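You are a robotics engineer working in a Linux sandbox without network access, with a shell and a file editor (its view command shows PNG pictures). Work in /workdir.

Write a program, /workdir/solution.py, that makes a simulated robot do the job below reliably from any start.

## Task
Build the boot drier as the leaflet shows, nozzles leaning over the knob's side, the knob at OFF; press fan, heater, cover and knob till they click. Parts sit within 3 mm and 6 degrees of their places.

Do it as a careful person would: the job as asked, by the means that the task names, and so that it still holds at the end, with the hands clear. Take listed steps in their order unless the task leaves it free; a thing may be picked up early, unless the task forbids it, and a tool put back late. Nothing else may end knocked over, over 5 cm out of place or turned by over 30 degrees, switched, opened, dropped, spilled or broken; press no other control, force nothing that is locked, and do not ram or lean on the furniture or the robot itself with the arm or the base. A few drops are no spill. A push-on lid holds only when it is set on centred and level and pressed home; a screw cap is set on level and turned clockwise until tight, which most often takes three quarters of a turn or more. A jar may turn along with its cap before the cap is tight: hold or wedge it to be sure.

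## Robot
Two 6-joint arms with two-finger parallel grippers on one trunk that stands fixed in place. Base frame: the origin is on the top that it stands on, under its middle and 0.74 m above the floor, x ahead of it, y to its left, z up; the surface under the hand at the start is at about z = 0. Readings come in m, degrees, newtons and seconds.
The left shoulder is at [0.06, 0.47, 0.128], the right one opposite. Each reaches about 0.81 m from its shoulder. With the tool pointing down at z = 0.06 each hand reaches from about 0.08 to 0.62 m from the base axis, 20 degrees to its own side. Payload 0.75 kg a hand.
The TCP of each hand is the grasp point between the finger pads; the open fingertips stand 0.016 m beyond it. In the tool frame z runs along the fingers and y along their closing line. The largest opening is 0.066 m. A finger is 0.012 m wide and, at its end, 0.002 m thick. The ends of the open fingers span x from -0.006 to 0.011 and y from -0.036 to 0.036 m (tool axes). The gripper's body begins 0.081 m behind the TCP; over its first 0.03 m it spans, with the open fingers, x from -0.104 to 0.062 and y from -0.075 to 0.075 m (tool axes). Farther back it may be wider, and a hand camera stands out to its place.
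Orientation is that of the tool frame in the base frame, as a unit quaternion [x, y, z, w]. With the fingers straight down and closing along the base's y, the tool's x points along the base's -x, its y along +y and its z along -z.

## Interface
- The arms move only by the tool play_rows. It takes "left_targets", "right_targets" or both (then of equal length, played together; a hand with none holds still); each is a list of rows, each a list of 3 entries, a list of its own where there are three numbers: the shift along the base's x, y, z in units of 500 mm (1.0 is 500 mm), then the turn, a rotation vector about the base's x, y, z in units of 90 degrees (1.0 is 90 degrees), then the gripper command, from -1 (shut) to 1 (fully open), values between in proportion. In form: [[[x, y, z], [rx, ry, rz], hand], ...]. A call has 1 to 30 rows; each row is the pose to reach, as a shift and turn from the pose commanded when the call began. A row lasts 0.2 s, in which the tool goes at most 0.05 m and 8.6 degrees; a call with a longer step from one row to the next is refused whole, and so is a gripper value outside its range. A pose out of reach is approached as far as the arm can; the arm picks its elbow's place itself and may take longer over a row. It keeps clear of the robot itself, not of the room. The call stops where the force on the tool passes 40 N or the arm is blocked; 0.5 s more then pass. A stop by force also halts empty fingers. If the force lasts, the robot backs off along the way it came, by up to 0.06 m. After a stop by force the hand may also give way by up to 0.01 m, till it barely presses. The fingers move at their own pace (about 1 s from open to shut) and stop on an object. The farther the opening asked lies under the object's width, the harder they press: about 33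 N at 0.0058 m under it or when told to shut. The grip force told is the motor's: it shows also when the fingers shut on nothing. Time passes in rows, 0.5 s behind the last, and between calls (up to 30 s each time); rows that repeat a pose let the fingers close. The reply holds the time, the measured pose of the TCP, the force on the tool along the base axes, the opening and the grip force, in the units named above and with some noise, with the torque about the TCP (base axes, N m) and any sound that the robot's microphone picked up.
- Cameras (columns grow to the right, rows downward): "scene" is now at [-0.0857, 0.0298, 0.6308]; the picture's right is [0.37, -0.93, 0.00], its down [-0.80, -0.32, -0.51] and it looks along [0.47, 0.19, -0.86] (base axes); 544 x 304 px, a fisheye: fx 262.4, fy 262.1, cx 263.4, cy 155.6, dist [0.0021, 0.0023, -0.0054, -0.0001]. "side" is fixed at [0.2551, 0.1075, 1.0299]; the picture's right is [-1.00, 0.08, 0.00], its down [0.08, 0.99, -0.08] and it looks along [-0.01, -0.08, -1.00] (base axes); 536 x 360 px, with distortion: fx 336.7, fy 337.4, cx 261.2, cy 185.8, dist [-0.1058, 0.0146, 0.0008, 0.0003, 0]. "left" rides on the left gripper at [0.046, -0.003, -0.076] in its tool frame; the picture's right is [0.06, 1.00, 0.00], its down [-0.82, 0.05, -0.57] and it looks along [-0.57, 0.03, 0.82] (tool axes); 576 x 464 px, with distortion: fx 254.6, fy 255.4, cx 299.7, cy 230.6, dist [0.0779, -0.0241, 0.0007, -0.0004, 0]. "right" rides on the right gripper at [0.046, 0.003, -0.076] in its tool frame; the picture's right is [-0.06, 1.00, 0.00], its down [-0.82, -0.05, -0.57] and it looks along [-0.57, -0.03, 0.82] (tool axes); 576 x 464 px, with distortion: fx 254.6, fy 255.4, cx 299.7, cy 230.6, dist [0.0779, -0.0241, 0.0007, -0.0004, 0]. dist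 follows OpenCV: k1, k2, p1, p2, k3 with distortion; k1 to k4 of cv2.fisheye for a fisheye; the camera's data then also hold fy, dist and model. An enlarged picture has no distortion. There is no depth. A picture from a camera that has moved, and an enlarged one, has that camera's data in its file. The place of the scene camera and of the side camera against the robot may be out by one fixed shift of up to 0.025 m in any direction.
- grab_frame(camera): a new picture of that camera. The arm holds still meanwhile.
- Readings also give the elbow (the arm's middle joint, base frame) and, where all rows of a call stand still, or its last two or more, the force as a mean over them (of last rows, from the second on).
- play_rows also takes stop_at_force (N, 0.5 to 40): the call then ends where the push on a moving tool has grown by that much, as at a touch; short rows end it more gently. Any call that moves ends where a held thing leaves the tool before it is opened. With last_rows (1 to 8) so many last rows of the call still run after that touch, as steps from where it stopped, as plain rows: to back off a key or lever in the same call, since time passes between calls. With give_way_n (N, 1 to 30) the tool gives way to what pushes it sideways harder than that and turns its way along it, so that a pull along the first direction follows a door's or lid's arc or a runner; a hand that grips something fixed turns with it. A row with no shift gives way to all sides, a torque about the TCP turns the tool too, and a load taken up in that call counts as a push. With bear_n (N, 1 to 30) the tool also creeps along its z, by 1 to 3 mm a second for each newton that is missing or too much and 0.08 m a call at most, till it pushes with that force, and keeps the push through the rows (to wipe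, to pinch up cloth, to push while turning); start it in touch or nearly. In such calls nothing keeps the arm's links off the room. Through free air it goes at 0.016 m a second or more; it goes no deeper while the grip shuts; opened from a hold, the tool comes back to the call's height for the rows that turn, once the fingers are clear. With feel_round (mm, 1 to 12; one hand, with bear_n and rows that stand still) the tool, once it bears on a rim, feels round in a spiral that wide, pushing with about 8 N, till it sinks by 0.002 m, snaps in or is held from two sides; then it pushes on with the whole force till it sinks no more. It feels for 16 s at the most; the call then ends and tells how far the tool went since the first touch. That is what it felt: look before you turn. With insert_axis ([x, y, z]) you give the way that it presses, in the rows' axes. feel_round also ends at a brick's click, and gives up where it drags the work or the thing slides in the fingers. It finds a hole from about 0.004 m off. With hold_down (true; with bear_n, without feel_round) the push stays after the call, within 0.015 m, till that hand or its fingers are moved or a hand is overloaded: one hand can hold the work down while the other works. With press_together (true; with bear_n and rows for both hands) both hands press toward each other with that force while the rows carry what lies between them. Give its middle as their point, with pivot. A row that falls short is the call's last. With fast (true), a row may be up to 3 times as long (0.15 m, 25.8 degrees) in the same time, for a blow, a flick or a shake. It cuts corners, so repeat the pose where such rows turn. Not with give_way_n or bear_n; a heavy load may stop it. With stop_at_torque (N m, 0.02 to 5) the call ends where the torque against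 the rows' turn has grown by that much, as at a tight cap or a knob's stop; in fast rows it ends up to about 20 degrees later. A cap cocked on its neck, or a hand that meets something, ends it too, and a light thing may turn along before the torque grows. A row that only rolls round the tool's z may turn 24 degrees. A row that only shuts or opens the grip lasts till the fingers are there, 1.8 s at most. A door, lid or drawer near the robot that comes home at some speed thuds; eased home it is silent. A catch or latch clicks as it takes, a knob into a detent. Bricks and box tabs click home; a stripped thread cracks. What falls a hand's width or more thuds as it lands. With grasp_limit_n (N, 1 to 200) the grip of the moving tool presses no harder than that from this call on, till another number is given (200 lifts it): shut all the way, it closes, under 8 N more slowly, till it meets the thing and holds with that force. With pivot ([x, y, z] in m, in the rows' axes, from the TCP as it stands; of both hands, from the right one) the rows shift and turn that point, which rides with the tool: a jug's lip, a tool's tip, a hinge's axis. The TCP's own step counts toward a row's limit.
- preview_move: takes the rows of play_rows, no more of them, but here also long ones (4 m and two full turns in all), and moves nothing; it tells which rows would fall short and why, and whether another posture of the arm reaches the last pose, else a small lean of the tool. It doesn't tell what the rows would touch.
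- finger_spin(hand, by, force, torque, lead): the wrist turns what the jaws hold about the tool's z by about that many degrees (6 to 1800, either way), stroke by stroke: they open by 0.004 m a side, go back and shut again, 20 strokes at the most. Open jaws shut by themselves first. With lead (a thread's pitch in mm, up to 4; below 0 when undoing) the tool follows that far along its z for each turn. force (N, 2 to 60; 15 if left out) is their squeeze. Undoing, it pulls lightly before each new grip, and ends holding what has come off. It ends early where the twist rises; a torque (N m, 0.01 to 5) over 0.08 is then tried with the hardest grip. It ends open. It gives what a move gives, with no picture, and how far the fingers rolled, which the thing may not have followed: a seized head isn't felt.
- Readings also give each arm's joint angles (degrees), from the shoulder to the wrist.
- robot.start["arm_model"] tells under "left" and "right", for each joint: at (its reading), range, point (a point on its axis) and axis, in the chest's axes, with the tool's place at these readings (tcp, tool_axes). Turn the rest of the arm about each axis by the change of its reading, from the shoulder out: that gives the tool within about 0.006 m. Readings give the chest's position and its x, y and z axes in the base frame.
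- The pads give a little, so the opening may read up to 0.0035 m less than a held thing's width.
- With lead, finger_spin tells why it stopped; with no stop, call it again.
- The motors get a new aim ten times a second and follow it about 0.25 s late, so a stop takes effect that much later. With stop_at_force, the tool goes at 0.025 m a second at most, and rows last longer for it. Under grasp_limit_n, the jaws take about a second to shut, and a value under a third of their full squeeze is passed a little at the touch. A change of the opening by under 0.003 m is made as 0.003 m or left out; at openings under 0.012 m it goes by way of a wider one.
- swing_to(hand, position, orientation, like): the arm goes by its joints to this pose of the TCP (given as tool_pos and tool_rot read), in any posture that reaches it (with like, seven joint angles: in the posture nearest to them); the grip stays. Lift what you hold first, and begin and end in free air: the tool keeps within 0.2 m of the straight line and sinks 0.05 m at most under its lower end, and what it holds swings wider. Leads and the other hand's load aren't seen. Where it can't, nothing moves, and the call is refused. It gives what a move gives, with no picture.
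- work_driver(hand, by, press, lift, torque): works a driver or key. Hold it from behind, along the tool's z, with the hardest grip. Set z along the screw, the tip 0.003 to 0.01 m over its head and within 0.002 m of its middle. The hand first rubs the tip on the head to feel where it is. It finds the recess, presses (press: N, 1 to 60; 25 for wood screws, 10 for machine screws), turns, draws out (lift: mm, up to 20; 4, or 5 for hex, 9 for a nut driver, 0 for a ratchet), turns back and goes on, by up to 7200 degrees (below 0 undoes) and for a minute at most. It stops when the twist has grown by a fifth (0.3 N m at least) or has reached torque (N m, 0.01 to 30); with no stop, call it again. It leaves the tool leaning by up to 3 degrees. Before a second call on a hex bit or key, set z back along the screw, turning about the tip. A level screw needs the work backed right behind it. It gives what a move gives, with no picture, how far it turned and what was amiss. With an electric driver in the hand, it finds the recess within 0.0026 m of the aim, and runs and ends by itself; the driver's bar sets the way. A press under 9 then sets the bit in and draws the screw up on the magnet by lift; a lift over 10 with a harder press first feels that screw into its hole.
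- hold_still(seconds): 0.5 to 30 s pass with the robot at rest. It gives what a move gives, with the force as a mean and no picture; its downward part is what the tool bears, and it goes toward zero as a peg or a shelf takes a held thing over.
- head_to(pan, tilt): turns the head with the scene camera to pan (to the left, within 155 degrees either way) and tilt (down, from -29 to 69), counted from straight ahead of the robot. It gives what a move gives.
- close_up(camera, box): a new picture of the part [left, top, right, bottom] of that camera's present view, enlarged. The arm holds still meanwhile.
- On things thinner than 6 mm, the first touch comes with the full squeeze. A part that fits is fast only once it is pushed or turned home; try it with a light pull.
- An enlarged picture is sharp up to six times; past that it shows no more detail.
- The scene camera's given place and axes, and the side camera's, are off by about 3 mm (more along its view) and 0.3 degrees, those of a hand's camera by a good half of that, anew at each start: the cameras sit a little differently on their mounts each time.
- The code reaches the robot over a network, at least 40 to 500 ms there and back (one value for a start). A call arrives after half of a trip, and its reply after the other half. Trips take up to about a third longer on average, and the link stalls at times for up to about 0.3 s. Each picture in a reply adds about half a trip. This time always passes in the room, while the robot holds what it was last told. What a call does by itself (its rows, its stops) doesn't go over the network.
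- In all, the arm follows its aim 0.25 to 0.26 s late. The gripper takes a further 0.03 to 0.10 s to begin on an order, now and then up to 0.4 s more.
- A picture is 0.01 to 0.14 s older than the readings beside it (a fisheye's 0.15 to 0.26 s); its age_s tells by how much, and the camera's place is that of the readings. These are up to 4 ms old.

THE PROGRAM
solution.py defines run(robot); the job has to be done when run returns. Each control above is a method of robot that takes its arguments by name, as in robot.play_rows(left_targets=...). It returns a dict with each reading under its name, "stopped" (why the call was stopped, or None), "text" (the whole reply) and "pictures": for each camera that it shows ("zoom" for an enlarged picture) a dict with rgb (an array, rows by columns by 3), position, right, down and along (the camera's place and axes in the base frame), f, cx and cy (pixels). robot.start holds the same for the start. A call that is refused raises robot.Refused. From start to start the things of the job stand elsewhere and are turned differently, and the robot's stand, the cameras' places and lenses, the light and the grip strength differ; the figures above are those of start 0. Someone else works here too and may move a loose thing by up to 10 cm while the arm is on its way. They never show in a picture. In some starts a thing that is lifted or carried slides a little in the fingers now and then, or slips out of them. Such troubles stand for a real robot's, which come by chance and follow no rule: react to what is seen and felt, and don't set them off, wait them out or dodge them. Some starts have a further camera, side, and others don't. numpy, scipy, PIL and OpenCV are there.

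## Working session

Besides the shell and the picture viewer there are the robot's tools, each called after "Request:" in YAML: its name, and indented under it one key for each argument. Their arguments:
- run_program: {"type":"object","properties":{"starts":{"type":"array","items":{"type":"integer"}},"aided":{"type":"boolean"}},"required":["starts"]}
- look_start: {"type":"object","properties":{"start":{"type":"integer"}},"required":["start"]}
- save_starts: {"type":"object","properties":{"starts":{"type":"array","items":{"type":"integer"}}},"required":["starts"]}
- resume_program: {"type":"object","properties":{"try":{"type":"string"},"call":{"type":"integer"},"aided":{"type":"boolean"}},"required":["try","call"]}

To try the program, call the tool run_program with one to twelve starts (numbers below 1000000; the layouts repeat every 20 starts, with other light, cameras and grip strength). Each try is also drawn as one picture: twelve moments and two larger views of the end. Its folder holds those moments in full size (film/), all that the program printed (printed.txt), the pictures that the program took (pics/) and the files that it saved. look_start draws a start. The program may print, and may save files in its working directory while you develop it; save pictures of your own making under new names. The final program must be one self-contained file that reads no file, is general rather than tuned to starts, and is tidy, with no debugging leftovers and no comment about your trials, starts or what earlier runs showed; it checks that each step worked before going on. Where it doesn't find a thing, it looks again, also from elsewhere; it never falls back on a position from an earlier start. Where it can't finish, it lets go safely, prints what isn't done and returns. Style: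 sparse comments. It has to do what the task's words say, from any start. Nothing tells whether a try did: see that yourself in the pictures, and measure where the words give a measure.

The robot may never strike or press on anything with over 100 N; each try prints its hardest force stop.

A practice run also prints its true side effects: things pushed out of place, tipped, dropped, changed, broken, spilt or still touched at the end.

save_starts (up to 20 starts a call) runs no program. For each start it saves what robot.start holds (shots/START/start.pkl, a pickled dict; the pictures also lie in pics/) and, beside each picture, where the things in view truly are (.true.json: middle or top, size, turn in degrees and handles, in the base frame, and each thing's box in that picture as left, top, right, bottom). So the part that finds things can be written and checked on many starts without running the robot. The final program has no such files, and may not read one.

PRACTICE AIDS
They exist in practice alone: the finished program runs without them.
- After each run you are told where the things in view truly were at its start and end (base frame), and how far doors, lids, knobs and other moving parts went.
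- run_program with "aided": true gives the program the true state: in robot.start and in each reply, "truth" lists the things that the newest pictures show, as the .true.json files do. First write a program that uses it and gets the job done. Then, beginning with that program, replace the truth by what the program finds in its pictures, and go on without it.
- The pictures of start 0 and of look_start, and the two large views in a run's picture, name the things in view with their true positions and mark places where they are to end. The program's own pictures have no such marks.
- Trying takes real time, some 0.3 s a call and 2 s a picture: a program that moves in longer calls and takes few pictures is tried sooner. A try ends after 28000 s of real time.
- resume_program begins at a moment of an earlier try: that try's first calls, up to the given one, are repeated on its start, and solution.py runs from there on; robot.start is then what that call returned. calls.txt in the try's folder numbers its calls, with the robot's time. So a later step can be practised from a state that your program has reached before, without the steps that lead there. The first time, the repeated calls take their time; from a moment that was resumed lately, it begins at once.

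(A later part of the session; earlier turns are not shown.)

View /workdir/v/k5005.png

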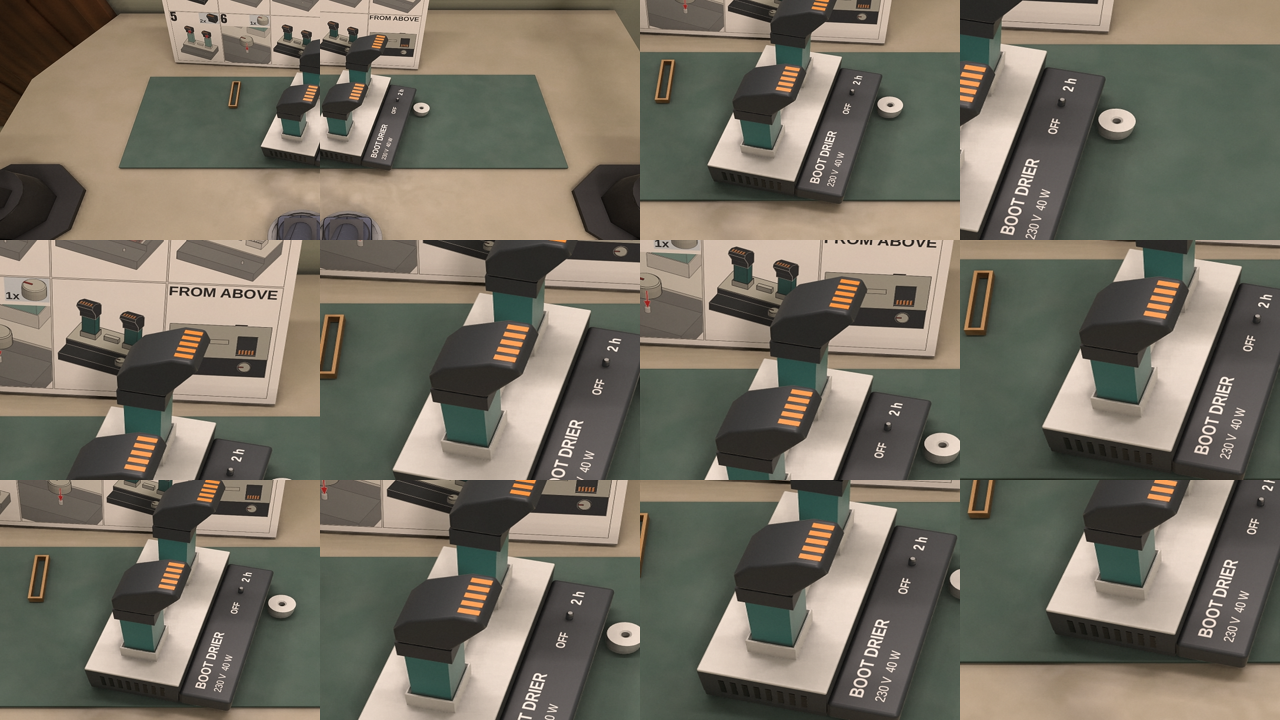

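```bash
cd /workdir && cat src/g_arm.py; cat zdev.py; echo ------; cat zdev_drop.py
```

```text
# ---------------------------------------------------------------- the arms

LINKS = ((2, (0, 0, 0)), (1, (59.5, 0, 300)), (1, (0, 0, 300)), (2, (0, 0, 0)), (1, (0, 0, 0)), (2, (0, 0, 199.7)))
LOWEST, HIGHEST = np.array([[-170, -100, 27, -172, 10, -172], [170, 67.5, 172, 172, 124, 172]])
LEEWAY = np.array([2, 2, 15, 2, 2, 2])
STIFFNESS = np.array([1.0, 6.5, 4.5, 0.65, 2.0, 0.5])  # N m per degree
STILL = np.array([0.025, 0.025, 0.03, 0.07, 0.07, 0.15])
WIDEST, LIFT = 66 * MM, 45 * MM
FINGER = np.array([[-75, -20, 20, 7, 28], [-58, -22, 26, 7, 28], [-47, -29, 29, 6.5, 28],
                   [-36, -24, 21, 5.3, 26], [16, -3.3, 8.7, 0, 2]])  # z, x range, y range from the tip's inner face
FINGER_SHAPE = Shape().loft('black', *[span(a - 1, b + 1, c - 0.5, d + 1, z + 1) for z, a, b, c, d in FINGER]).done()
FOREARM = Shape().loft('black', rect(90, 90, -300), rect(110, 110, 40)).done()
FINGER_POINTS = np.array([(x, y, z) for z in range(16, -72, -4)
                          for a, b, c, d in [[np.interp(z, FINGER[:, 0], column) for column in FINGER.T[1:]]]
                          for x in (a, (a + b) / 2, b) for y in (c, d)]) * MM
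HAND = np.array([(x, y, -84, 19) for x in (-7, 7) for y in range(-63, 64, 18)]
                + [(0, 0, z, 35) for z in range(-110, -201, -30)]
                + [(50, 0, -86, 18), (-45, 0, -132, 22), (-75, 0, -122, 31), (-98, 0, -116, 29)]) * MM


def hand_spheres(opening):
    finger = FINGER_POINTS + [0, opening / 2, 0]
    return np.r_[finger, finger * [1, -1, 1], HAND[:, :3]], np.r_[np.zeros(2 * len(finger)), HAND[:, 3]]


def make_wrist():
    shape = Shape()
    for x0, x1, y, z0, z1 in ((-26, 26, 75, -111, -81), (-38, 38, 38, -240, -111), (-125, -30, 30, -150, -90)):
        shape.loft('black', span(x0, x1, -y, y, z0), span(x0, x1, -y, y, z1))
    shape.loft('black', *[rect(50, 54, z) @ ry(-35).T + [46, 0, -76] for z in (-36, 4)])
    return shape.done()


def make_open_tips():
    shape = Shape()
    for side in (1, -1):
        rings = [span(x0, x1, *sorted((side * (32.95 + y0), side * (32.95 + y1))), z) for x0, x1, y0, y1, z in (
            (-6.9, 13.5, 0, 19.1, -14), (-1.7, 8.3, 0, 1.5, 17.2), (3.2, 3.4, 0.7, 0.8, 17.21))]
        shape.loft('black', *rings, caps=False, soft=True)
    return Kind(shape, 'black', [block(10, 69, -14, 17, 3)])


class Joints(Frame):
    """The end of an arm whose joint readings are each off by an unknown angle."""

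    def __init__(self, belief, shoulder):
        self.shoulder, self.q, self.offsets = np.array(shoulder), np.zeros(6), np.zeros(6)
        super().__init__(belief, covariance=np.eye(6) * 2.0 ** 2)

    def chain(self, q):
        T, frames = pose(p=self.shoulder), []
        for k, (axis, link) in enumerate(LINKS):
            frames.append(T @ pose(spin(axis, q[..., k])))
            T = frames[-1] @ at(*link)
        return frames + [T]

    def forward(self, q):
        return self.chain(q)[-1]

    def inverse(self, T):
        w = T[..., :3, 3] - 0.1997 * T[..., :3, 2] - self.shoulder
        upper, crank = np.hypot(0.0595, 0.3), np.arctan2(0.0595, 0.3)
        bend = np.arccos(np.clip(((w * w).sum(-1) - upper ** 2 - 0.09) / (0.6 * upper), -1, 1))
        rise = np.arctan2(norm(w[..., :2], axis=-1), w[..., 2])
        rise -= np.arctan2(0.3 * np.sin(bend), upper + 0.3 * np.cos(bend))
        swing = np.arctan2(w[..., 1], w[..., 0])
        M = (rz(np.degrees(swing)) @ ry(np.degrees(rise + bend))).swapaxes(-1, -2) @ T[..., :3, :3]
        return np.degrees(np.stack([swing, rise - crank, bend + crank, np.arctan2(M[..., 1, 2], M[..., 0, 2]),
                                    np.arccos(np.clip(M[..., 2, 2], -1, 1)),
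                                    np.arctan2(M[..., 2, 1], -M[..., 2, 0])], -1))

    def gravity(self, q):
        """Roughly the torque that the arm's weight puts on each joint."""
        frames = self.chain(q)
        weights = [(10, 2, frames[2][..., :3, 3]), (10, 3, frames[3][..., :3, 3]),
                   (16, 6, (frames[6] @ at(0, 0, -110))[..., :3, 3])]
        return np.stack([sum(w * np.cross(T[..., :3, axis], T[..., :3, 3] - p)[..., 2] for w, n, p in weights if k < n)
                         for k, (T, (axis, _)) in enumerate(zip(frames, LINKS))], -1)

    def set(self, q):
        self.q, self.local = q, self.forward(q + self.offsets)
        self.belief.refresh()

    def correct(self, d):
        self.offsets = self.offsets + d
        self.set(self.q)

    def jacobian(self, point):
        J = np.zeros((6, len(self.belief.P)))
        for k, T in enumerate(self.chain(self.q + self.offsets)[:6]):
            axis = T[:3, LINKS[k][0]]
            J[:, self.slots.start + k] = np.r_[np.radians(np.cross(axis, point - T[:3, 3])), axis]
        return J


class Slack:
    """How far each joint rests from its command: it sags, and lags the way it last moved, the more under load."""

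    def __init__(self, joints):
        self.joints = joints
        self.mean = np.c_[np.zeros(6), [0.14, 0.2, 0.13, 0.12, 0.18, 0.15],
                          [0, -0.08, -0.07, -0.2, -0.12, 0], [0, 0.042, 0.045, 0.1, 0.03, 0]]
        doubt = np.c_[np.full((6, 2), (0.08, 0.06)), [0, 0.015, 0.02, 0.1, 0.1, 0], [0, 0.008, 0.012, 0.05, 0.03, 0]]
        self.P = doubt[:, :, None] ** 2 * np.eye(4)

    def terms(self, q, way, torque=0):
        load = self.joints.gravity(q)
        return np.stack(np.broadcast_arrays(1, way, load, way * np.abs(load - torque)), -1)

    def command(self, q, way=0, torque=0):
        """What brings the joints to q while they move this way and exert this torque."""
        return q + (self.terms(q, way, torque) * self.mean).sum(-1) + torque / STIFFNESS

    def learn(self, q, way, sent, travel):
        self.P[:, 0, 0] += 0.015 ** 2 + min(0.001 * travel, 0.1) ** 2
        H = self.terms(q, way)
        PH = np.einsum('jab,jb->ja', self.P, H)
        gain = PH / ((H * PH).sum(1) + (0.12 if travel < 25 else 0.2) ** 2)[:, None] * (way != 0)[:, None]
        self.mean += gain * np.clip(sent - self.command(q, way), -0.5, 0.5)[:, None]
        self.P -= gain[:, :, None] * PH[:, None]


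class Arm:
    def __init__(self, world, name, side):
        self.robot, self.name, self.side = world.robot, name, side
        self.joints = Joints(world.belief, (0.06, 0.47 * side, 0.128))
        self.slack = Slack(self.joints)
        self.tool = Frame(world.belief, EYE, self.joints, spread(2, 0.6))
        self.tips, self.wrist = Thing(world.belief, 'fingers', make_open_tips(), EYE, self.tool), make_wrist()
        self.held, self.taken_at, self.width, self.opening = None, None, 0, WIDEST
        self.snaps, self.calibrated = 0, False
        self.home = self.joints.inverse(at(220, 470 * side, 280, ry(180)))
        self.read(self.robot.start)
        self.sent, self.lens = self.q, self.robot.start['pictures'][name]
        mount = inv(self.joints.T) @ camera_pose(self.lens)
        self.camera = Frame(world.belief, mount, self.tool, spread((1.3, 1.2, 1.9), 0.25))

    @property
    def q(self):
        return self.joints.q

    @property
    def parked(self):
        return np.abs(self.q - self.home).max() < 8

    @property
    def empty(self):
        return self.gap < self.width - 5.5 * MM

    def slides(self):
        """The ways in which the held part may slide between the pads."""
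        turns = np.array([[0, 6, 0], [0, 0, 4]])
        swings = np.radians(np.cross(turns, self.held.local[:3, 3] - PAD))
        return np.r_[np.diag([3 * MM] * 6)[[0, 2]], np.c_[swings, turns]]

    def call(self, control, **arguments):
        try:
            reply = control(**arguments)
        except self.robot.Refused as refusal:
            raise Trouble(refusal) from refusal
        self.read(reply)
        if reply['stopped']:
            self.sent = self.q
            raise Trouble(reply['stopped'])

    def read(self, reply):
        value = lambda key: reply[f'{self.name}_{key}']
        q = self.joints.inverse(pose(Rotation.from_quat(value('tool_rot')).as_matrix(), value('tool_pos')))
        self.tool.fade(np.exp(-norm(q - self.q) / 60), spread(2, 0.6))
        self.joints.set(q)
        self.gap, self.squeeze, self.angles = value('finger_gap'), value('finger_force'), value('joint angles')
        self.force = np.array(value('ft_force'))
        heard = str(reply.get('heard'))
        self.snaps += heard.count('snap') - heard.count('pop')

    def solve(self, T):
        """The joint readings that put the tool at these true poses."""
        return self.joints.inverse(T @ inv(self.tool.local)) - self.joints.offsets

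    def strain(self, q):
        """A cost that grows near the joints' limits and is infinite beyond them."""
        room = np.minimum(q - LOWEST, HIGHEST - q)
        cost = np.exp(-np.maximum(room, 0) / [5, 4, 12, 6, 12, 6]) @ [3, 2, 3.5, 4, 4, 4]
        return np.where(room.min(-1) > 0, cost, np.inf)

    def body(self, q, opening):
        """Centres and radii of spheres that cover the arm."""
        frames = self.joints.chain(q + self.joints.offsets)
        points, radii = hand_spheres(opening)
        shoulder, elbow, wrist = (frames[k][:3, 3] for k in (1, 2, 3))
        limbs = np.r_[np.linspace(shoulder, elbow, 6)[4:], np.linspace(elbow, wrist, 8)]
        return np.r_[apply(frames[-1] @ self.tool.local, points), limbs], np.r_[radii, np.full(len(limbs), 48 * MM)]

    def pieces(self):
        jaw = pose(p=(0, max(self.gap, self.width if self.held else 0) / 2, 0))
        fingers = [(FINGER_SHAPE, self.tool.T @ T @ jaw) for T in (EYE, at(5.4, 0, 0, rz(180)))]
        return fingers + [(self.wrist, self.tool.T), (FOREARM, self.joints.chain(self.q + self.joints.offsets)[3])]

    def anchor(self):
        """Rows count from the commanded pose, which no reading tells; this sets it to a known one."""
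        self.sent = self.slack.command(self.q)
        T = self.joints.forward(self.sent)
        self.call(self.robot.swing_to, hand=self.name, position=T[:3, 3].tolist(), like=list(self.angles),
                  orientation=Rotation.from_matrix(T[:3, :3]).as_quat().tolist())

    def play(self, commands):
        """Sends joint commands as rows of tool poses, with more rows where a step would be too long."""
        poses = [self.joints.forward(self.sent)]
        for a, b in zip([self.sent, *commands], commands):
            d = delta(poses[-1], self.joints.forward(b))
            count = int(max(norm(d[:3]) / 0.04, norm(d[3:]) / 7.5)) + 1
            poses += list(self.joints.forward(np.linspace(a, b, count + 1)[1:]))
        grip = float(2 * self.opening / WIDEST - 1)
        for first in range(0, len(poses) - 1, 30):
            steps = [delta(poses[first], T) for T in poses[first + 1:first + 31]]
            rows = [[(d[:3] / 0.5).tolist(), (d[3:] / 90).tolist(), grip] for d in steps]
            self.call(self.robot.play_rows, **{self.name + '_targets': rows})
        self.sent = commands[-1]

    def follow(self, path, rest=True, torque=0):
        """Moves through joint readings, led by the slack; to rest, the lead is dropped, lest the joints creep on."""
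        path = np.array([self.q, *path])
        ways = np.sign(np.diff(path, axis=0)) * (np.ptp(path, axis=0) > STILL)
        commands = self.slack.command(path, np.r_[ways[:1], ways], torque)
        self.play([*commands, commands[-1]] + rest * [commands[-1], self.slack.command(path[-1])])
        if rest:
            if differ(self.joints.forward(self.q), self.joints.forward(path[-1]), 15, 5):
                raise Trouble(f"the {self.name} arm doesn't get there")
            self.slack.learn(self.q, ways[-1], commands[-1], norm(self.q - path[0]))

    def glide(self, goal, pace=8 * MM, rest=True, force=(0, 0, 0)):
        """A straight move to a true tool pose, the soft joints bent so that the fingertips give a force."""
        start, d = self.tool.T, delta(self.tool.T, goal)
        count = int(max(norm(d[:3]) / pace, norm(d[3:]) / 2.5) * 1.4) + 1
        shares = np.sin(np.linspace(0, np.pi / 2, count + 1)[1:])
        path = self.solve(np.array([moved(start, d * share) for share in shares]))
        leap = np.abs(np.diff([self.q, *path], axis=0)).max()
        if (path < LOWEST - LEEWAY).any() or (path > HIGHEST + 2).any() or leap > 25:
            raise Trouble('out of reach')
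        self.follow(path, rest, np.degrees(force @ self.joints.jacobian(apply(start, TIP))[:3, self.joints.slots]))

    def bear_down(self, goal, up, floor, limit):
        """Goes down the line through a pose by small steps, till the floor, a limit of force, a snap or a stop."""
        snaps, push = self.snaps, 0
        top = height = (self.tool.T - goal)[:3, 3] @ up
        for _ in range(45):
            aside = (self.tool.T - goal)[:3, 3] - height * up
            play = 1.5 * MM if push or top - height > 5 * MM else 0
            step = aside * min(1, play / (norm(aside) + 1e-9)) + up * (height - (1 if push else 2.5) * MM)
            try:
                self.glide(shifted(goal, step), rest=False, force=-up * push)
            except Trouble:
                break
            gain = height - (self.tool.T - goal)[:3, 3] @ up
            height, load = height - gain, self.force @ up
            if height < floor or self.snaps > snaps or push and load > limit and gain < 0.5 * MM:
                break
            if gain < 1 * MM:
                push = (push or max(load - 3, 1)) + np.clip(limit + 1 - load, 0.1, 3.5)
            elif load < 5:
                push = 0
        self.play(np.linspace(self.sent, self.slack.command(self.q), 5)[[1, 2, 3, 4, 4]])
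        self.tool.loosen(spread(0.7, 0.25))

    def miss(self, goal):
        """How far the tool, or the foot of its load, is from where a goal puts it; height counts less."""
        local = self.held.local if self.held else EYE
        d = delta(self.tool.T @ local, goal @ local)
        return norm(d * [1, 1, 0.3, 0.5 * MM, 0.5 * MM, 0.5 * MM])

    def settle(self, goal, within=1 * MM, tries=3):
        for _ in range(tries):
            if self.miss(goal) > within:
                self.glide(goal)

    def swing(self, corners):
        """A free move through joint readings that slows down at its end."""
        path = []
        for a, b in zip([self.q, *corners], corners):
            count = int(np.abs((b - a) / [3, 3, 3.5, 6, 6, 7]).max()) + 1
            shares = np.linspace(0, 1, count + 1)[1:]
            if b is corners[-1]:
                shares = np.r_[shares[:-1], 1 - np.array([0.5, 0.2, 0.07, 0]) / count]
            path += [a + (b - a) * share for share in shares]
        self.follow(path)

    def grip(self, opening):
        self.opening = min(opening, WIDEST)
        self.play([self.sent] * 4)

    def let_go(self, opening):
        self.held = None
        self.grip(opening)

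    def rise(self, height, pace=5 * MM, rest=True):
        self.glide(shifted(self.tool.T, UP * height), pace, rest)

    def back_off(self):
        """Gets clear of whatever the hand has met."""
< truncated lines 302-318 >
...a)


# ================================================================ DEV ONLY
import time as _time, traceback as _tb, json as _json
np.set_printoptions(precision=1, suppress=True, linewidth=200)
_U = np.array([1e3, 1e3, 1e3, 1, 1, 1]); _S = dict(calls=0, pics=0, clock=0, t0=_time.time(), f=None, views=[], truth=None)
def L(*a):
    if _S['f'] is None: _S['f'] = open('log.txt', 'w')
    print('%d %.0f' % (_S['calls'], _S['clock']), *a, file=_S['f'], flush=True)
class _Robot:
    def __init__(s, r): s.r, s.start, s.Refused = r, r.start, r.Refused
    def __getattr__(s, n):
        def call(**k):
            rep = getattr(s.r, n)(**k); _S['calls'] += 1; _S['clock'] = rep.get('clock', _S['clock'])
            extra = [l for l in rep['text'].split('\n') if l.split(':')[0] not in rep and 'joints allow' not in l] if n == 'play_rows' else []
            if extra or rep.get('stopped') or rep.get('heard'): L('TEXT', n, extra, rep.get('stopped'), rep.get('heard'))
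            if rep.get('truth'): _S['truth'] = rep['truth']
            return rep
        return call
def _wrap(cls, name, before=None, after=None):
    f = getattr(cls, name)
    def g(s, *a, **k):
        c = before(s, *a, **k) if before else None
        r = f(s, *a, **k)
        if after: after(s, r, c, *a, **k)
        return r
    setattr(cls, name, g)
def _view(s, r, c, pic, frame):
    _S['pics'] += 1; s.n = _S['pics']; s.im = None
    w = _S['w']; fr = w.belief.frames; ix = lambda x: None if x is None else fr.index(x)
    snap = dict(P=w.belief.P.astype(np.float64), frames=[(f.local, ix(f.parent), getattr(f, 'known', None)) for f in fr], balance=w.balance, table=PAINT['table'],
        arms=[(a.q, a.joints.offsets, a.gap, a.width, ix(a.held), None, a.opening) for a in w.arms], seats=[(ix(x.part), x.snapped, x.jammed) for x in w.seats], lens={k: v for k, v in w.lens.items() if k != 'rgb'},
        pic=dict(f=pic['f'], cx=pic['cx'], cy=pic['cy'], jpg=cv2.imencode('.jpg', pic['rgb'], [1, 98, cv2.IMWRITE_JPEG_SAMPLING_FACTOR, 0x111111])[1].tobytes()), frame=ix(frame))
    with open('snaps.bin', 'ab') as f: _pk.dump(_zl.compress(_pk.dumps(snap)), f)
import pickle as _pk, zlib as _zl
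_wrap(Builder, '__init__', lambda s, r: _S.__setitem__('w', s))
_wrap(View, '__init__', after=_view)
_F = []
def _fit(s, r, c, *a, **k):
    if len(a) == 6 and len(a[5]) == 5 and a[5][-1] == 1.5: _S['k'] = len(_F)
    _F.append(s)
_wrap(Fit, '__init__', after=_fit); _wrap(Belief, 'absorb', lambda s, H, b, c, a: _S.__setitem__('cov', a))
def _draw(view, shape, T, others, ok):
    if view.im is None: view.im = cv2.resize(view.rgb[:, :, ::-1], None, fx=1.5, fy=1.5, interpolation=cv2.INTER_CUBIC)
    o = Outline(view, shape, T, others, 300)
    if len(o.points) > 1:
        uv, n = o.project(T); off, rate = o.match(T, 2)
        for p, of, r in zip(uv, off, rate):
            cv2.circle(view.im, tuple(np.round(((p + .5) * 1.5 - .5) * 8).astype(int).tolist()), 8, (0, 0, 255) if not ok else (0, 255, 0) if abs(of) < 1.2 and r > .25 else (255, 0, 255), -1, cv2.LINE_AA, 3)
    cv2.imwrite('v%03d.jpg' % view.n, view.im)
def _obs(s, r, T0, views, t, *a, **k):
    if r is None: return
    f = _F[_S['k']] if not r else next(f for f in _F[::-1] if f.__dict__.get('covariance') is _S['cov'])
    L('   obs v%d' % views[0].n, t.name + '+' * bool(k.get('company')), r, '%.2f' % f.score, int(f.support), delta(T0, f.T) * _U, ('JUMP from %.2f' % _F[_S['k']].score) if r and len(k.get('moves', ())) and f is _F[-1] and len(_F) > 7 + _S['k'] else '')
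    if not (r and k.get('company')): _draw(views[0], merge([(x.kind.shape, x.T) for x in (t, *k.get('company', ()))]), EYE, s.around(t, *k.get('company', ())), r)
_wrap(World, 'observe', lambda s, views, t, *a, **k: (_F.clear(), t.T)[1], _obs)
def _gl(s, r, c, goal, *a, **k):
    L('  glide', s.name[0], c * _U, 'err', delta(goal, s.tool.T) * _U, 'F', s.force, '' if k.get('rest', True) else 'push %.0f' % norm(k.get('force', 0)))
_wrap(Arm, 'glide', lambda s, goal, *a, **k: delta(s.tool.T, goal), _gl)
_wrap(Arm, 'swing', after=lambda s, r, c, cs: L('  swing', s.name[0], len(cs), s.q, 'err', s.q - cs[-1]))
_wrap(Arm, 'grip', after=lambda s, r, c, o: L('  grip %.0f -> %.1f' % (o * 1e3, s.gap * 1e3), s.force))
_wrap(Builder, 'pick', lambda s, arm, p, g, w, o: L('PICK', arm.name, p.name, '%.0f' % (w * 1e3), 'lean %.0f' % (180 - tilt_of(p.T @ g)), p.middle * 1e3, 'tilt %.0f' % tilt_of(p.T)),
      lambda s, r, c, arm, p, g, w, o: L(' in hand', arm.held and delta(inv(g), p.local) * _U))
_wrap(Builder, 'set_down', lambda s, arm, p, T: L('SET', p.name, T[:3, 3] * 1e3))
def _rel(arm, seat):
    return min((delta(t, inv(seat.T) @ arm.held.T) * _U for t in arm.held.kind.twins), key=lambda d: norm(d[3:])) if arm.held and arm.held in seat.parts else ''
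_wrap(Builder, 'sight', after=lambda s, r, c, arm, seat, *a: (_S.__setitem__('seat', seat), L(' sight', _rel(arm, seat))))
_wrap(Builder, 'calibrate', after=lambda s, r, c, arm: L('CAL', arm.name, arm.joints.offsets))
_wrap(Builder, 'survey', after=lambda s, r, c: L('SURVEY', [t.name for t in s.things if not t.known]))
_wrap(Trouble, '__init__', lambda s, *a: L('TROUBLE', a))
def _ver(s, r, c, arm, seat):
    p = seat.part; L('SEATED', p.name, 'snap', seat.snapped, 'done', seat.done, delta(seat.local, p.local) * _U)
    _S.setdefault('sum', []).append('%s%s' % (p.name[:3], '' if seat.done else '?'))
_wrap(Builder, 'verify', after=_ver)
_wrap(Builder, 'insert', lambda s, arm, p, seat, T: L('INSERT', p.name, 'lean %.0f' % (180 - tilt_of(seat.T @ T @ inv(p.local)))))
_wrap(Builder, 'press', lambda s, seat: (L('PRESS'), _S.setdefault('sum', []).append('+')))
_wrap(Arm, 'bear_down', lambda s, *a: L(' bear', a[-1]))
_wrap(Builder, 'stand_down', lambda s: [L('END', x.part.name, delta(x.local, x.part.local) * _U) for x in s.seats if x.part])
_run = run
def run(robot):
    try: _run(_Robot(robot))
    except Exception: L(_tb.format_exc()); print(_tb.format_exc()[-500:])
    print(' '.join(_S.get('sum', [])), 'calls', _S['calls'], 'pics', _S['pics'], 'sim %.0f real %.0f' % (_S['clock'], _time.time() - _S['t0']))
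# ---- forced give-up, aided tries only
_ins = Builder.insert
def _no_insert(s, arm, p, seat, twin):
    if 'truth' in s.robot.start and p.name == ('heater' if s.robot.start['left_tool_pos'][1] > 0.1 else 'cover'):
        s.travel(arm, arm.solve(seat.T @ pose(p=UP * seat.rise) @ twin @ inv(p.local)))
        s.persist = lambda *a: False
        raise KeyboardInterrupt
    return _ins(s, arm, p, seat, twin)
Builder.insert = _no_insert
_bld = Builder.build
def _b(s):
    try: _bld(s)
    except KeyboardInterrupt: L('GAVE UP')
Builder.build = _b
_wrap(Builder, 'hunt', lambda s, p: L("HUNT", p.name), lambda s, r, c, p: L('HUNTED', p.middle * 1e3, 'tilt %.0f' % tilt_of(p.T)))
_wrap(Builder, 'adopt', after=lambda s, r, c, p: L('ADOPT', p.known, p.middle * 1e3, 'tilt %.0f' % tilt_of(p.T)))
------


# ================================================================ DEV ONLY
import time as _time, traceback as _tb, json as _json
np.set_printoptions(precision=1, suppress=True, linewidth=200)
_U = np.array([1e3, 1e3, 1e3, 1, 1, 1]); _S = dict(calls=0, pics=0, clock=0, t0=_time.time(), f=None, views=[], truth=None)
def L(*a):
    if _S['f'] is None: _S['f'] = open('log.txt', 'w')
    print('%d %.0f' % (_S['calls'], _S['clock']), *a, file=_S['f'], flush=True)
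class _Robot:
    def __init__(s, r): s.r, s.start, s.Refused = r, r.start, r.Refused
    def __getattr__(s, n):
        def call(**k):
            rep = getattr(s.r, n)(**k); _S['calls'] += 1; _S['clock'] = rep.get('clock', _S['clock'])
            extra = [l for l in rep['text'].split('\n') if l.split(':')[0] not in rep and 'joints allow' not in l] if n == 'play_rows' else []
            if extra or rep.get('stopped') or rep.get('heard'): L('TEXT', n, extra, rep.get('stopped'), rep.get('heard'))
            if rep.get('truth'): _S['truth'] = rep['truth']
            return rep
        return call
def _wrap(cls, name, before=None, after=None):
    f = getattr(cls, name)
    def g(s, *a, **k):
        c = before(s, *a, **k) if before else None
        r = f(s, *a, **k)
        if after: after(s, r, c, *a, **k)
        return r
    setattr(cls, name, g)
def _view(s, r, c, pic, frame):
    _S['pics'] += 1; s.n = _S['pics']; s.im = None
    w = _S['w']; fr = w.belief.frames; ix = lambda x: None if x is None else fr.index(x)
    snap = dict(P=w.belief.P.astype(np.float64), frames=[(f.local, ix(f.parent), getattr(f, 'known', None)) for f in fr], balance=w.balance, table=PAINT['table'],
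        arms=[(a.q, a.joints.offsets, a.gap, a.width, ix(a.held), None, a.opening) for a in w.arms], seats=[(ix(x.part), x.snapped, x.jammed) for x in w.seats], lens={k: v for k, v in w.lens.items() if k != 'rgb'},
        pic=dict(f=pic['f'], cx=pic['cx'], cy=pic['cy'], jpg=cv2.imencode('.jpg', pic['rgb'], [1, 98, cv2.IMWRITE_JPEG_SAMPLING_FACTOR, 0x111111])[1].tobytes()), frame=ix(frame))
    with open('snaps.bin', 'ab') as f: _pk.dump(_zl.compress(_pk.dumps(snap)), f)
import pickle as _pk, zlib as _zl
_wrap(Builder, '__init__', lambda s, r: _S.__setitem__('w', s))
_wrap(View, '__init__', after=_view)
_F = []
def _fit(s, r, c, *a, **k):
    if len(a) == 6 and len(a[5]) == 5 and a[5][-1] == 1.5: _S['k'] = len(_F)
    _F.append(s)
_wrap(Fit, '__init__', after=_fit); _wrap(Belief, 'absorb', lambda s, H, b, c, a: _S.__setitem__('cov', a))
def _draw(view, shape, T, others, ok):
    if view.im is None: view.im = cv2.resize(view.rgb[:, :, ::-1], None, fx=1.5, fy=1.5, interpolation=cv2.INTER_CUBIC)
    o = Outline(view, shape, T, others, 300)
    if len(o.points) > 1:
        uv, n = o.project(T); off, rate = o.match(T, 2)
        for p, of, r in zip(uv, off, rate):
            cv2.circle(view.im, tuple(np.round(((p + .5) * 1.5 - .5) * 8).astype(int).tolist()), 8, (0, 0, 255) if not ok else (0, 255, 0) if abs(of) < 1.2 and r > .25 else (255, 0, 255), -1, cv2.LINE_AA, 3)
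    cv2.imwrite('v%03d.jpg' % view.n, view.im)
def _obs(s, r, T0, views, t, *a, **k):
    if r is None: return
    f = _F[_S['k']] if not r else next(f for f in _F[::-1] if f.__dict__.get('covariance') is _S['cov'])
    L('   obs v%d' % views[0].n, t.name + '+' * bool(k.get('company')), r, '%.2f' % f.score, int(f.support), delta(T0, f.T) * _U, ('JUMP from %.2f' % _F[_S['k']].score) if r and len(k.get('moves', ())) and f is _F[-1] and len(_F) > 7 + _S['k'] else '')
    if not (r and k.get('company')): _draw(views[0], merge([(x.kind.shape, x.T) for x in (t, *k.get('company', ()))]), EYE, s.around(t, *k.get('company', ())), r)
_wrap(World, 'observe', lambda s, views, t, *a, **k: (_F.clear(), t.T)[1], _obs)
def _gl(s, r, c, goal, *a, **k):
    L('  glide', s.name[0], c * _U, 'err', delta(goal, s.tool.T) * _U, 'F', s.force, '' if k.get('rest', True) else 'push %.0f' % norm(k.get('force', 0)))
_wrap(Arm, 'glide', lambda s, goal, *a, **k: delta(s.tool.T, goal), _gl)
_wrap(Arm, 'swing', after=lambda s, r, c, cs: L('  swing', s.name[0], len(cs), s.q, 'err', s.q - cs[-1]))
_wrap(Arm, 'grip', after=lambda s, r, c, o: L('  grip %.0f -> %.1f' % (o * 1e3, s.gap * 1e3), s.force))
_wrap(Builder, 'pick', lambda s, arm, p, g, w, o: L('PICK', arm.name, p.name, '%.0f' % (w * 1e3), 'lean %.0f' % (180 - tilt_of(p.T @ g)), p.middle * 1e3, 'tilt %.0f' % tilt_of(p.T)),
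      lambda s, r, c, arm, p, g, w, o: L(' in hand', arm.held and delta(inv(g), p.local) * _U))
_wrap(Builder, 'set_down', lambda s, arm, p, T: L('SET', p.name, T[:3, 3] * 1e3))
def _rel(arm, seat):
    return min((delta(t, inv(seat.T) @ arm.held.T) * _U for t in arm.held.kind.twins), key=lambda d: norm(d[3:])) if arm.held and arm.held in seat.parts else ''
_wrap(Builder, 'sight', after=lambda s, r, c, arm, seat, *a: (_S.__setitem__('seat', seat), L(' sight', _rel(arm, seat))))
_wrap(Builder, 'calibrate', after=lambda s, r, c, arm: L('CAL', arm.name, arm.joints.offsets))
_wrap(Builder, 'survey', after=lambda s, r, c: L('SURVEY', [t.name for t in s.things if not t.known]))
_wrap(Trouble, '__init__', lambda s, *a: L('TROUBLE', a))
def _ver(s, r, c, arm, seat):
    p = seat.part; L('SEATED', p.name, 'snap', seat.snapped, 'done', seat.done, delta(seat.local, p.local) * _U)
    _S.setdefault('sum', []).append('%s%s' % (p.name[:3], '' if seat.done else '?'))
_wrap(Builder, 'verify', after=_ver)
_wrap(Builder, 'insert', lambda s, arm, p, seat, T: L('INSERT', p.name, 'lean %.0f' % (180 - tilt_of(seat.T @ T @ inv(p.local)))))
_wrap(Builder, 'press', lambda s, seat: (L('PRESS'), _S.setdefault('sum', []).append('+')))
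_wrap(Arm, 'bear_down', lambda s, *a: L(' bear', a[-1]))
_wrap(Builder, 'stand_down', lambda s: [L('END', x.part.name, delta(x.local, x.part.local) * _U) for x in s.seats if x.part])
_run = run
def run(robot):
    try: _run(_Robot(robot))
    except Exception: L(_tb.format_exc()); print(_tb.format_exc()[-500:])
    print(' '.join(_S.get('sum', [])), 'calls', _S['calls'], 'pics', _S['pics'], 'sim %.0f real %.0f' % (_S['clock'], _time.time() - _S['t0']))
# ---- deliberate drops, aided tries only
def _truth(tag):
    for t in _S['truth'] or []:
        if _S.get('dropped') and _S['dropped'] in t['name']: L('   TRUE', tag, t['name'], {k: v for k, v in t.items() if k not in ('name', 'box', 'size', 'handles')})
_play = Arm.play
def _drop_play(s, commands):
    d = _S.get('drop')
    if d and s.held and s.held is d[0] and s.opening == 0:
        d[1] -= 1
        if d[1] < 0 and (len(commands) > 3):
            _S['drop'] = None; _S['dropped'] = s.held.name
            n = int(_S['rng'].integers(2, len(commands)))
            _play(s, commands[:n]); L('DROP', s.held.name, s.held.middle * 1e3, 'tilt %.0f' % tilt_of(s.held.T))
            _S.setdefault('sum', []).append('D')
            s.opening = min(s.width + 0.012, WIDEST); _play(s, [s.sent] * 4); s.opening = 0; _play(s, [s.sent] * 6)
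            raise Trouble('dev drop')
    _play(s, commands)
Arm.play = _drop_play
def _arm_drop(s, arm, p, g, w, o):
    if 'truth' not in s.robot.start: return
    rng = _S.setdefault('rng', np.random.default_rng(int(abs(s.robot.start['left_tool_pos'][0] * 1e4 + s.robot.start['right_tool_pos'][1] * 1e6))))
    seen = _S.setdefault('once', set())
    if p not in seen:
        seen.add(p); _S['drop'] = [p, int(rng.choice([1, 1, 2, 2, 2, 3]))] if rng.random() < dict(heater=1, cover=1, filter=0.25).get(p.name, 0.4) else None
    _truth('pick')
_wrap(Builder, 'pick', _arm_drop)
_persist = Builder.persist
def _pers(s, done, step, tries=12):
    if 'truth' not in s.robot.start or tries != 12: return _persist(s, done, step, tries)
    if _persist(s, done, step, 6): return True
    _truth('gave up'); L('GAVE UP'); _S.setdefault('sum', []).append('X')
    return False
Builder.persist = _pers
_wrap(Builder, 'hunt', lambda s, p: L("HUNT", p.name), lambda s, r, c, p: L('HUNTED', p.middle * 1e3, 'tilt %.0f' % tilt_of(p.T)))
_wrap(Builder, 'adopt', after=lambda s, r, c, p: L('ADOPT', p.known, p.middle * 1e3, 'tilt %.0f' % tilt_of(p.T)))
```

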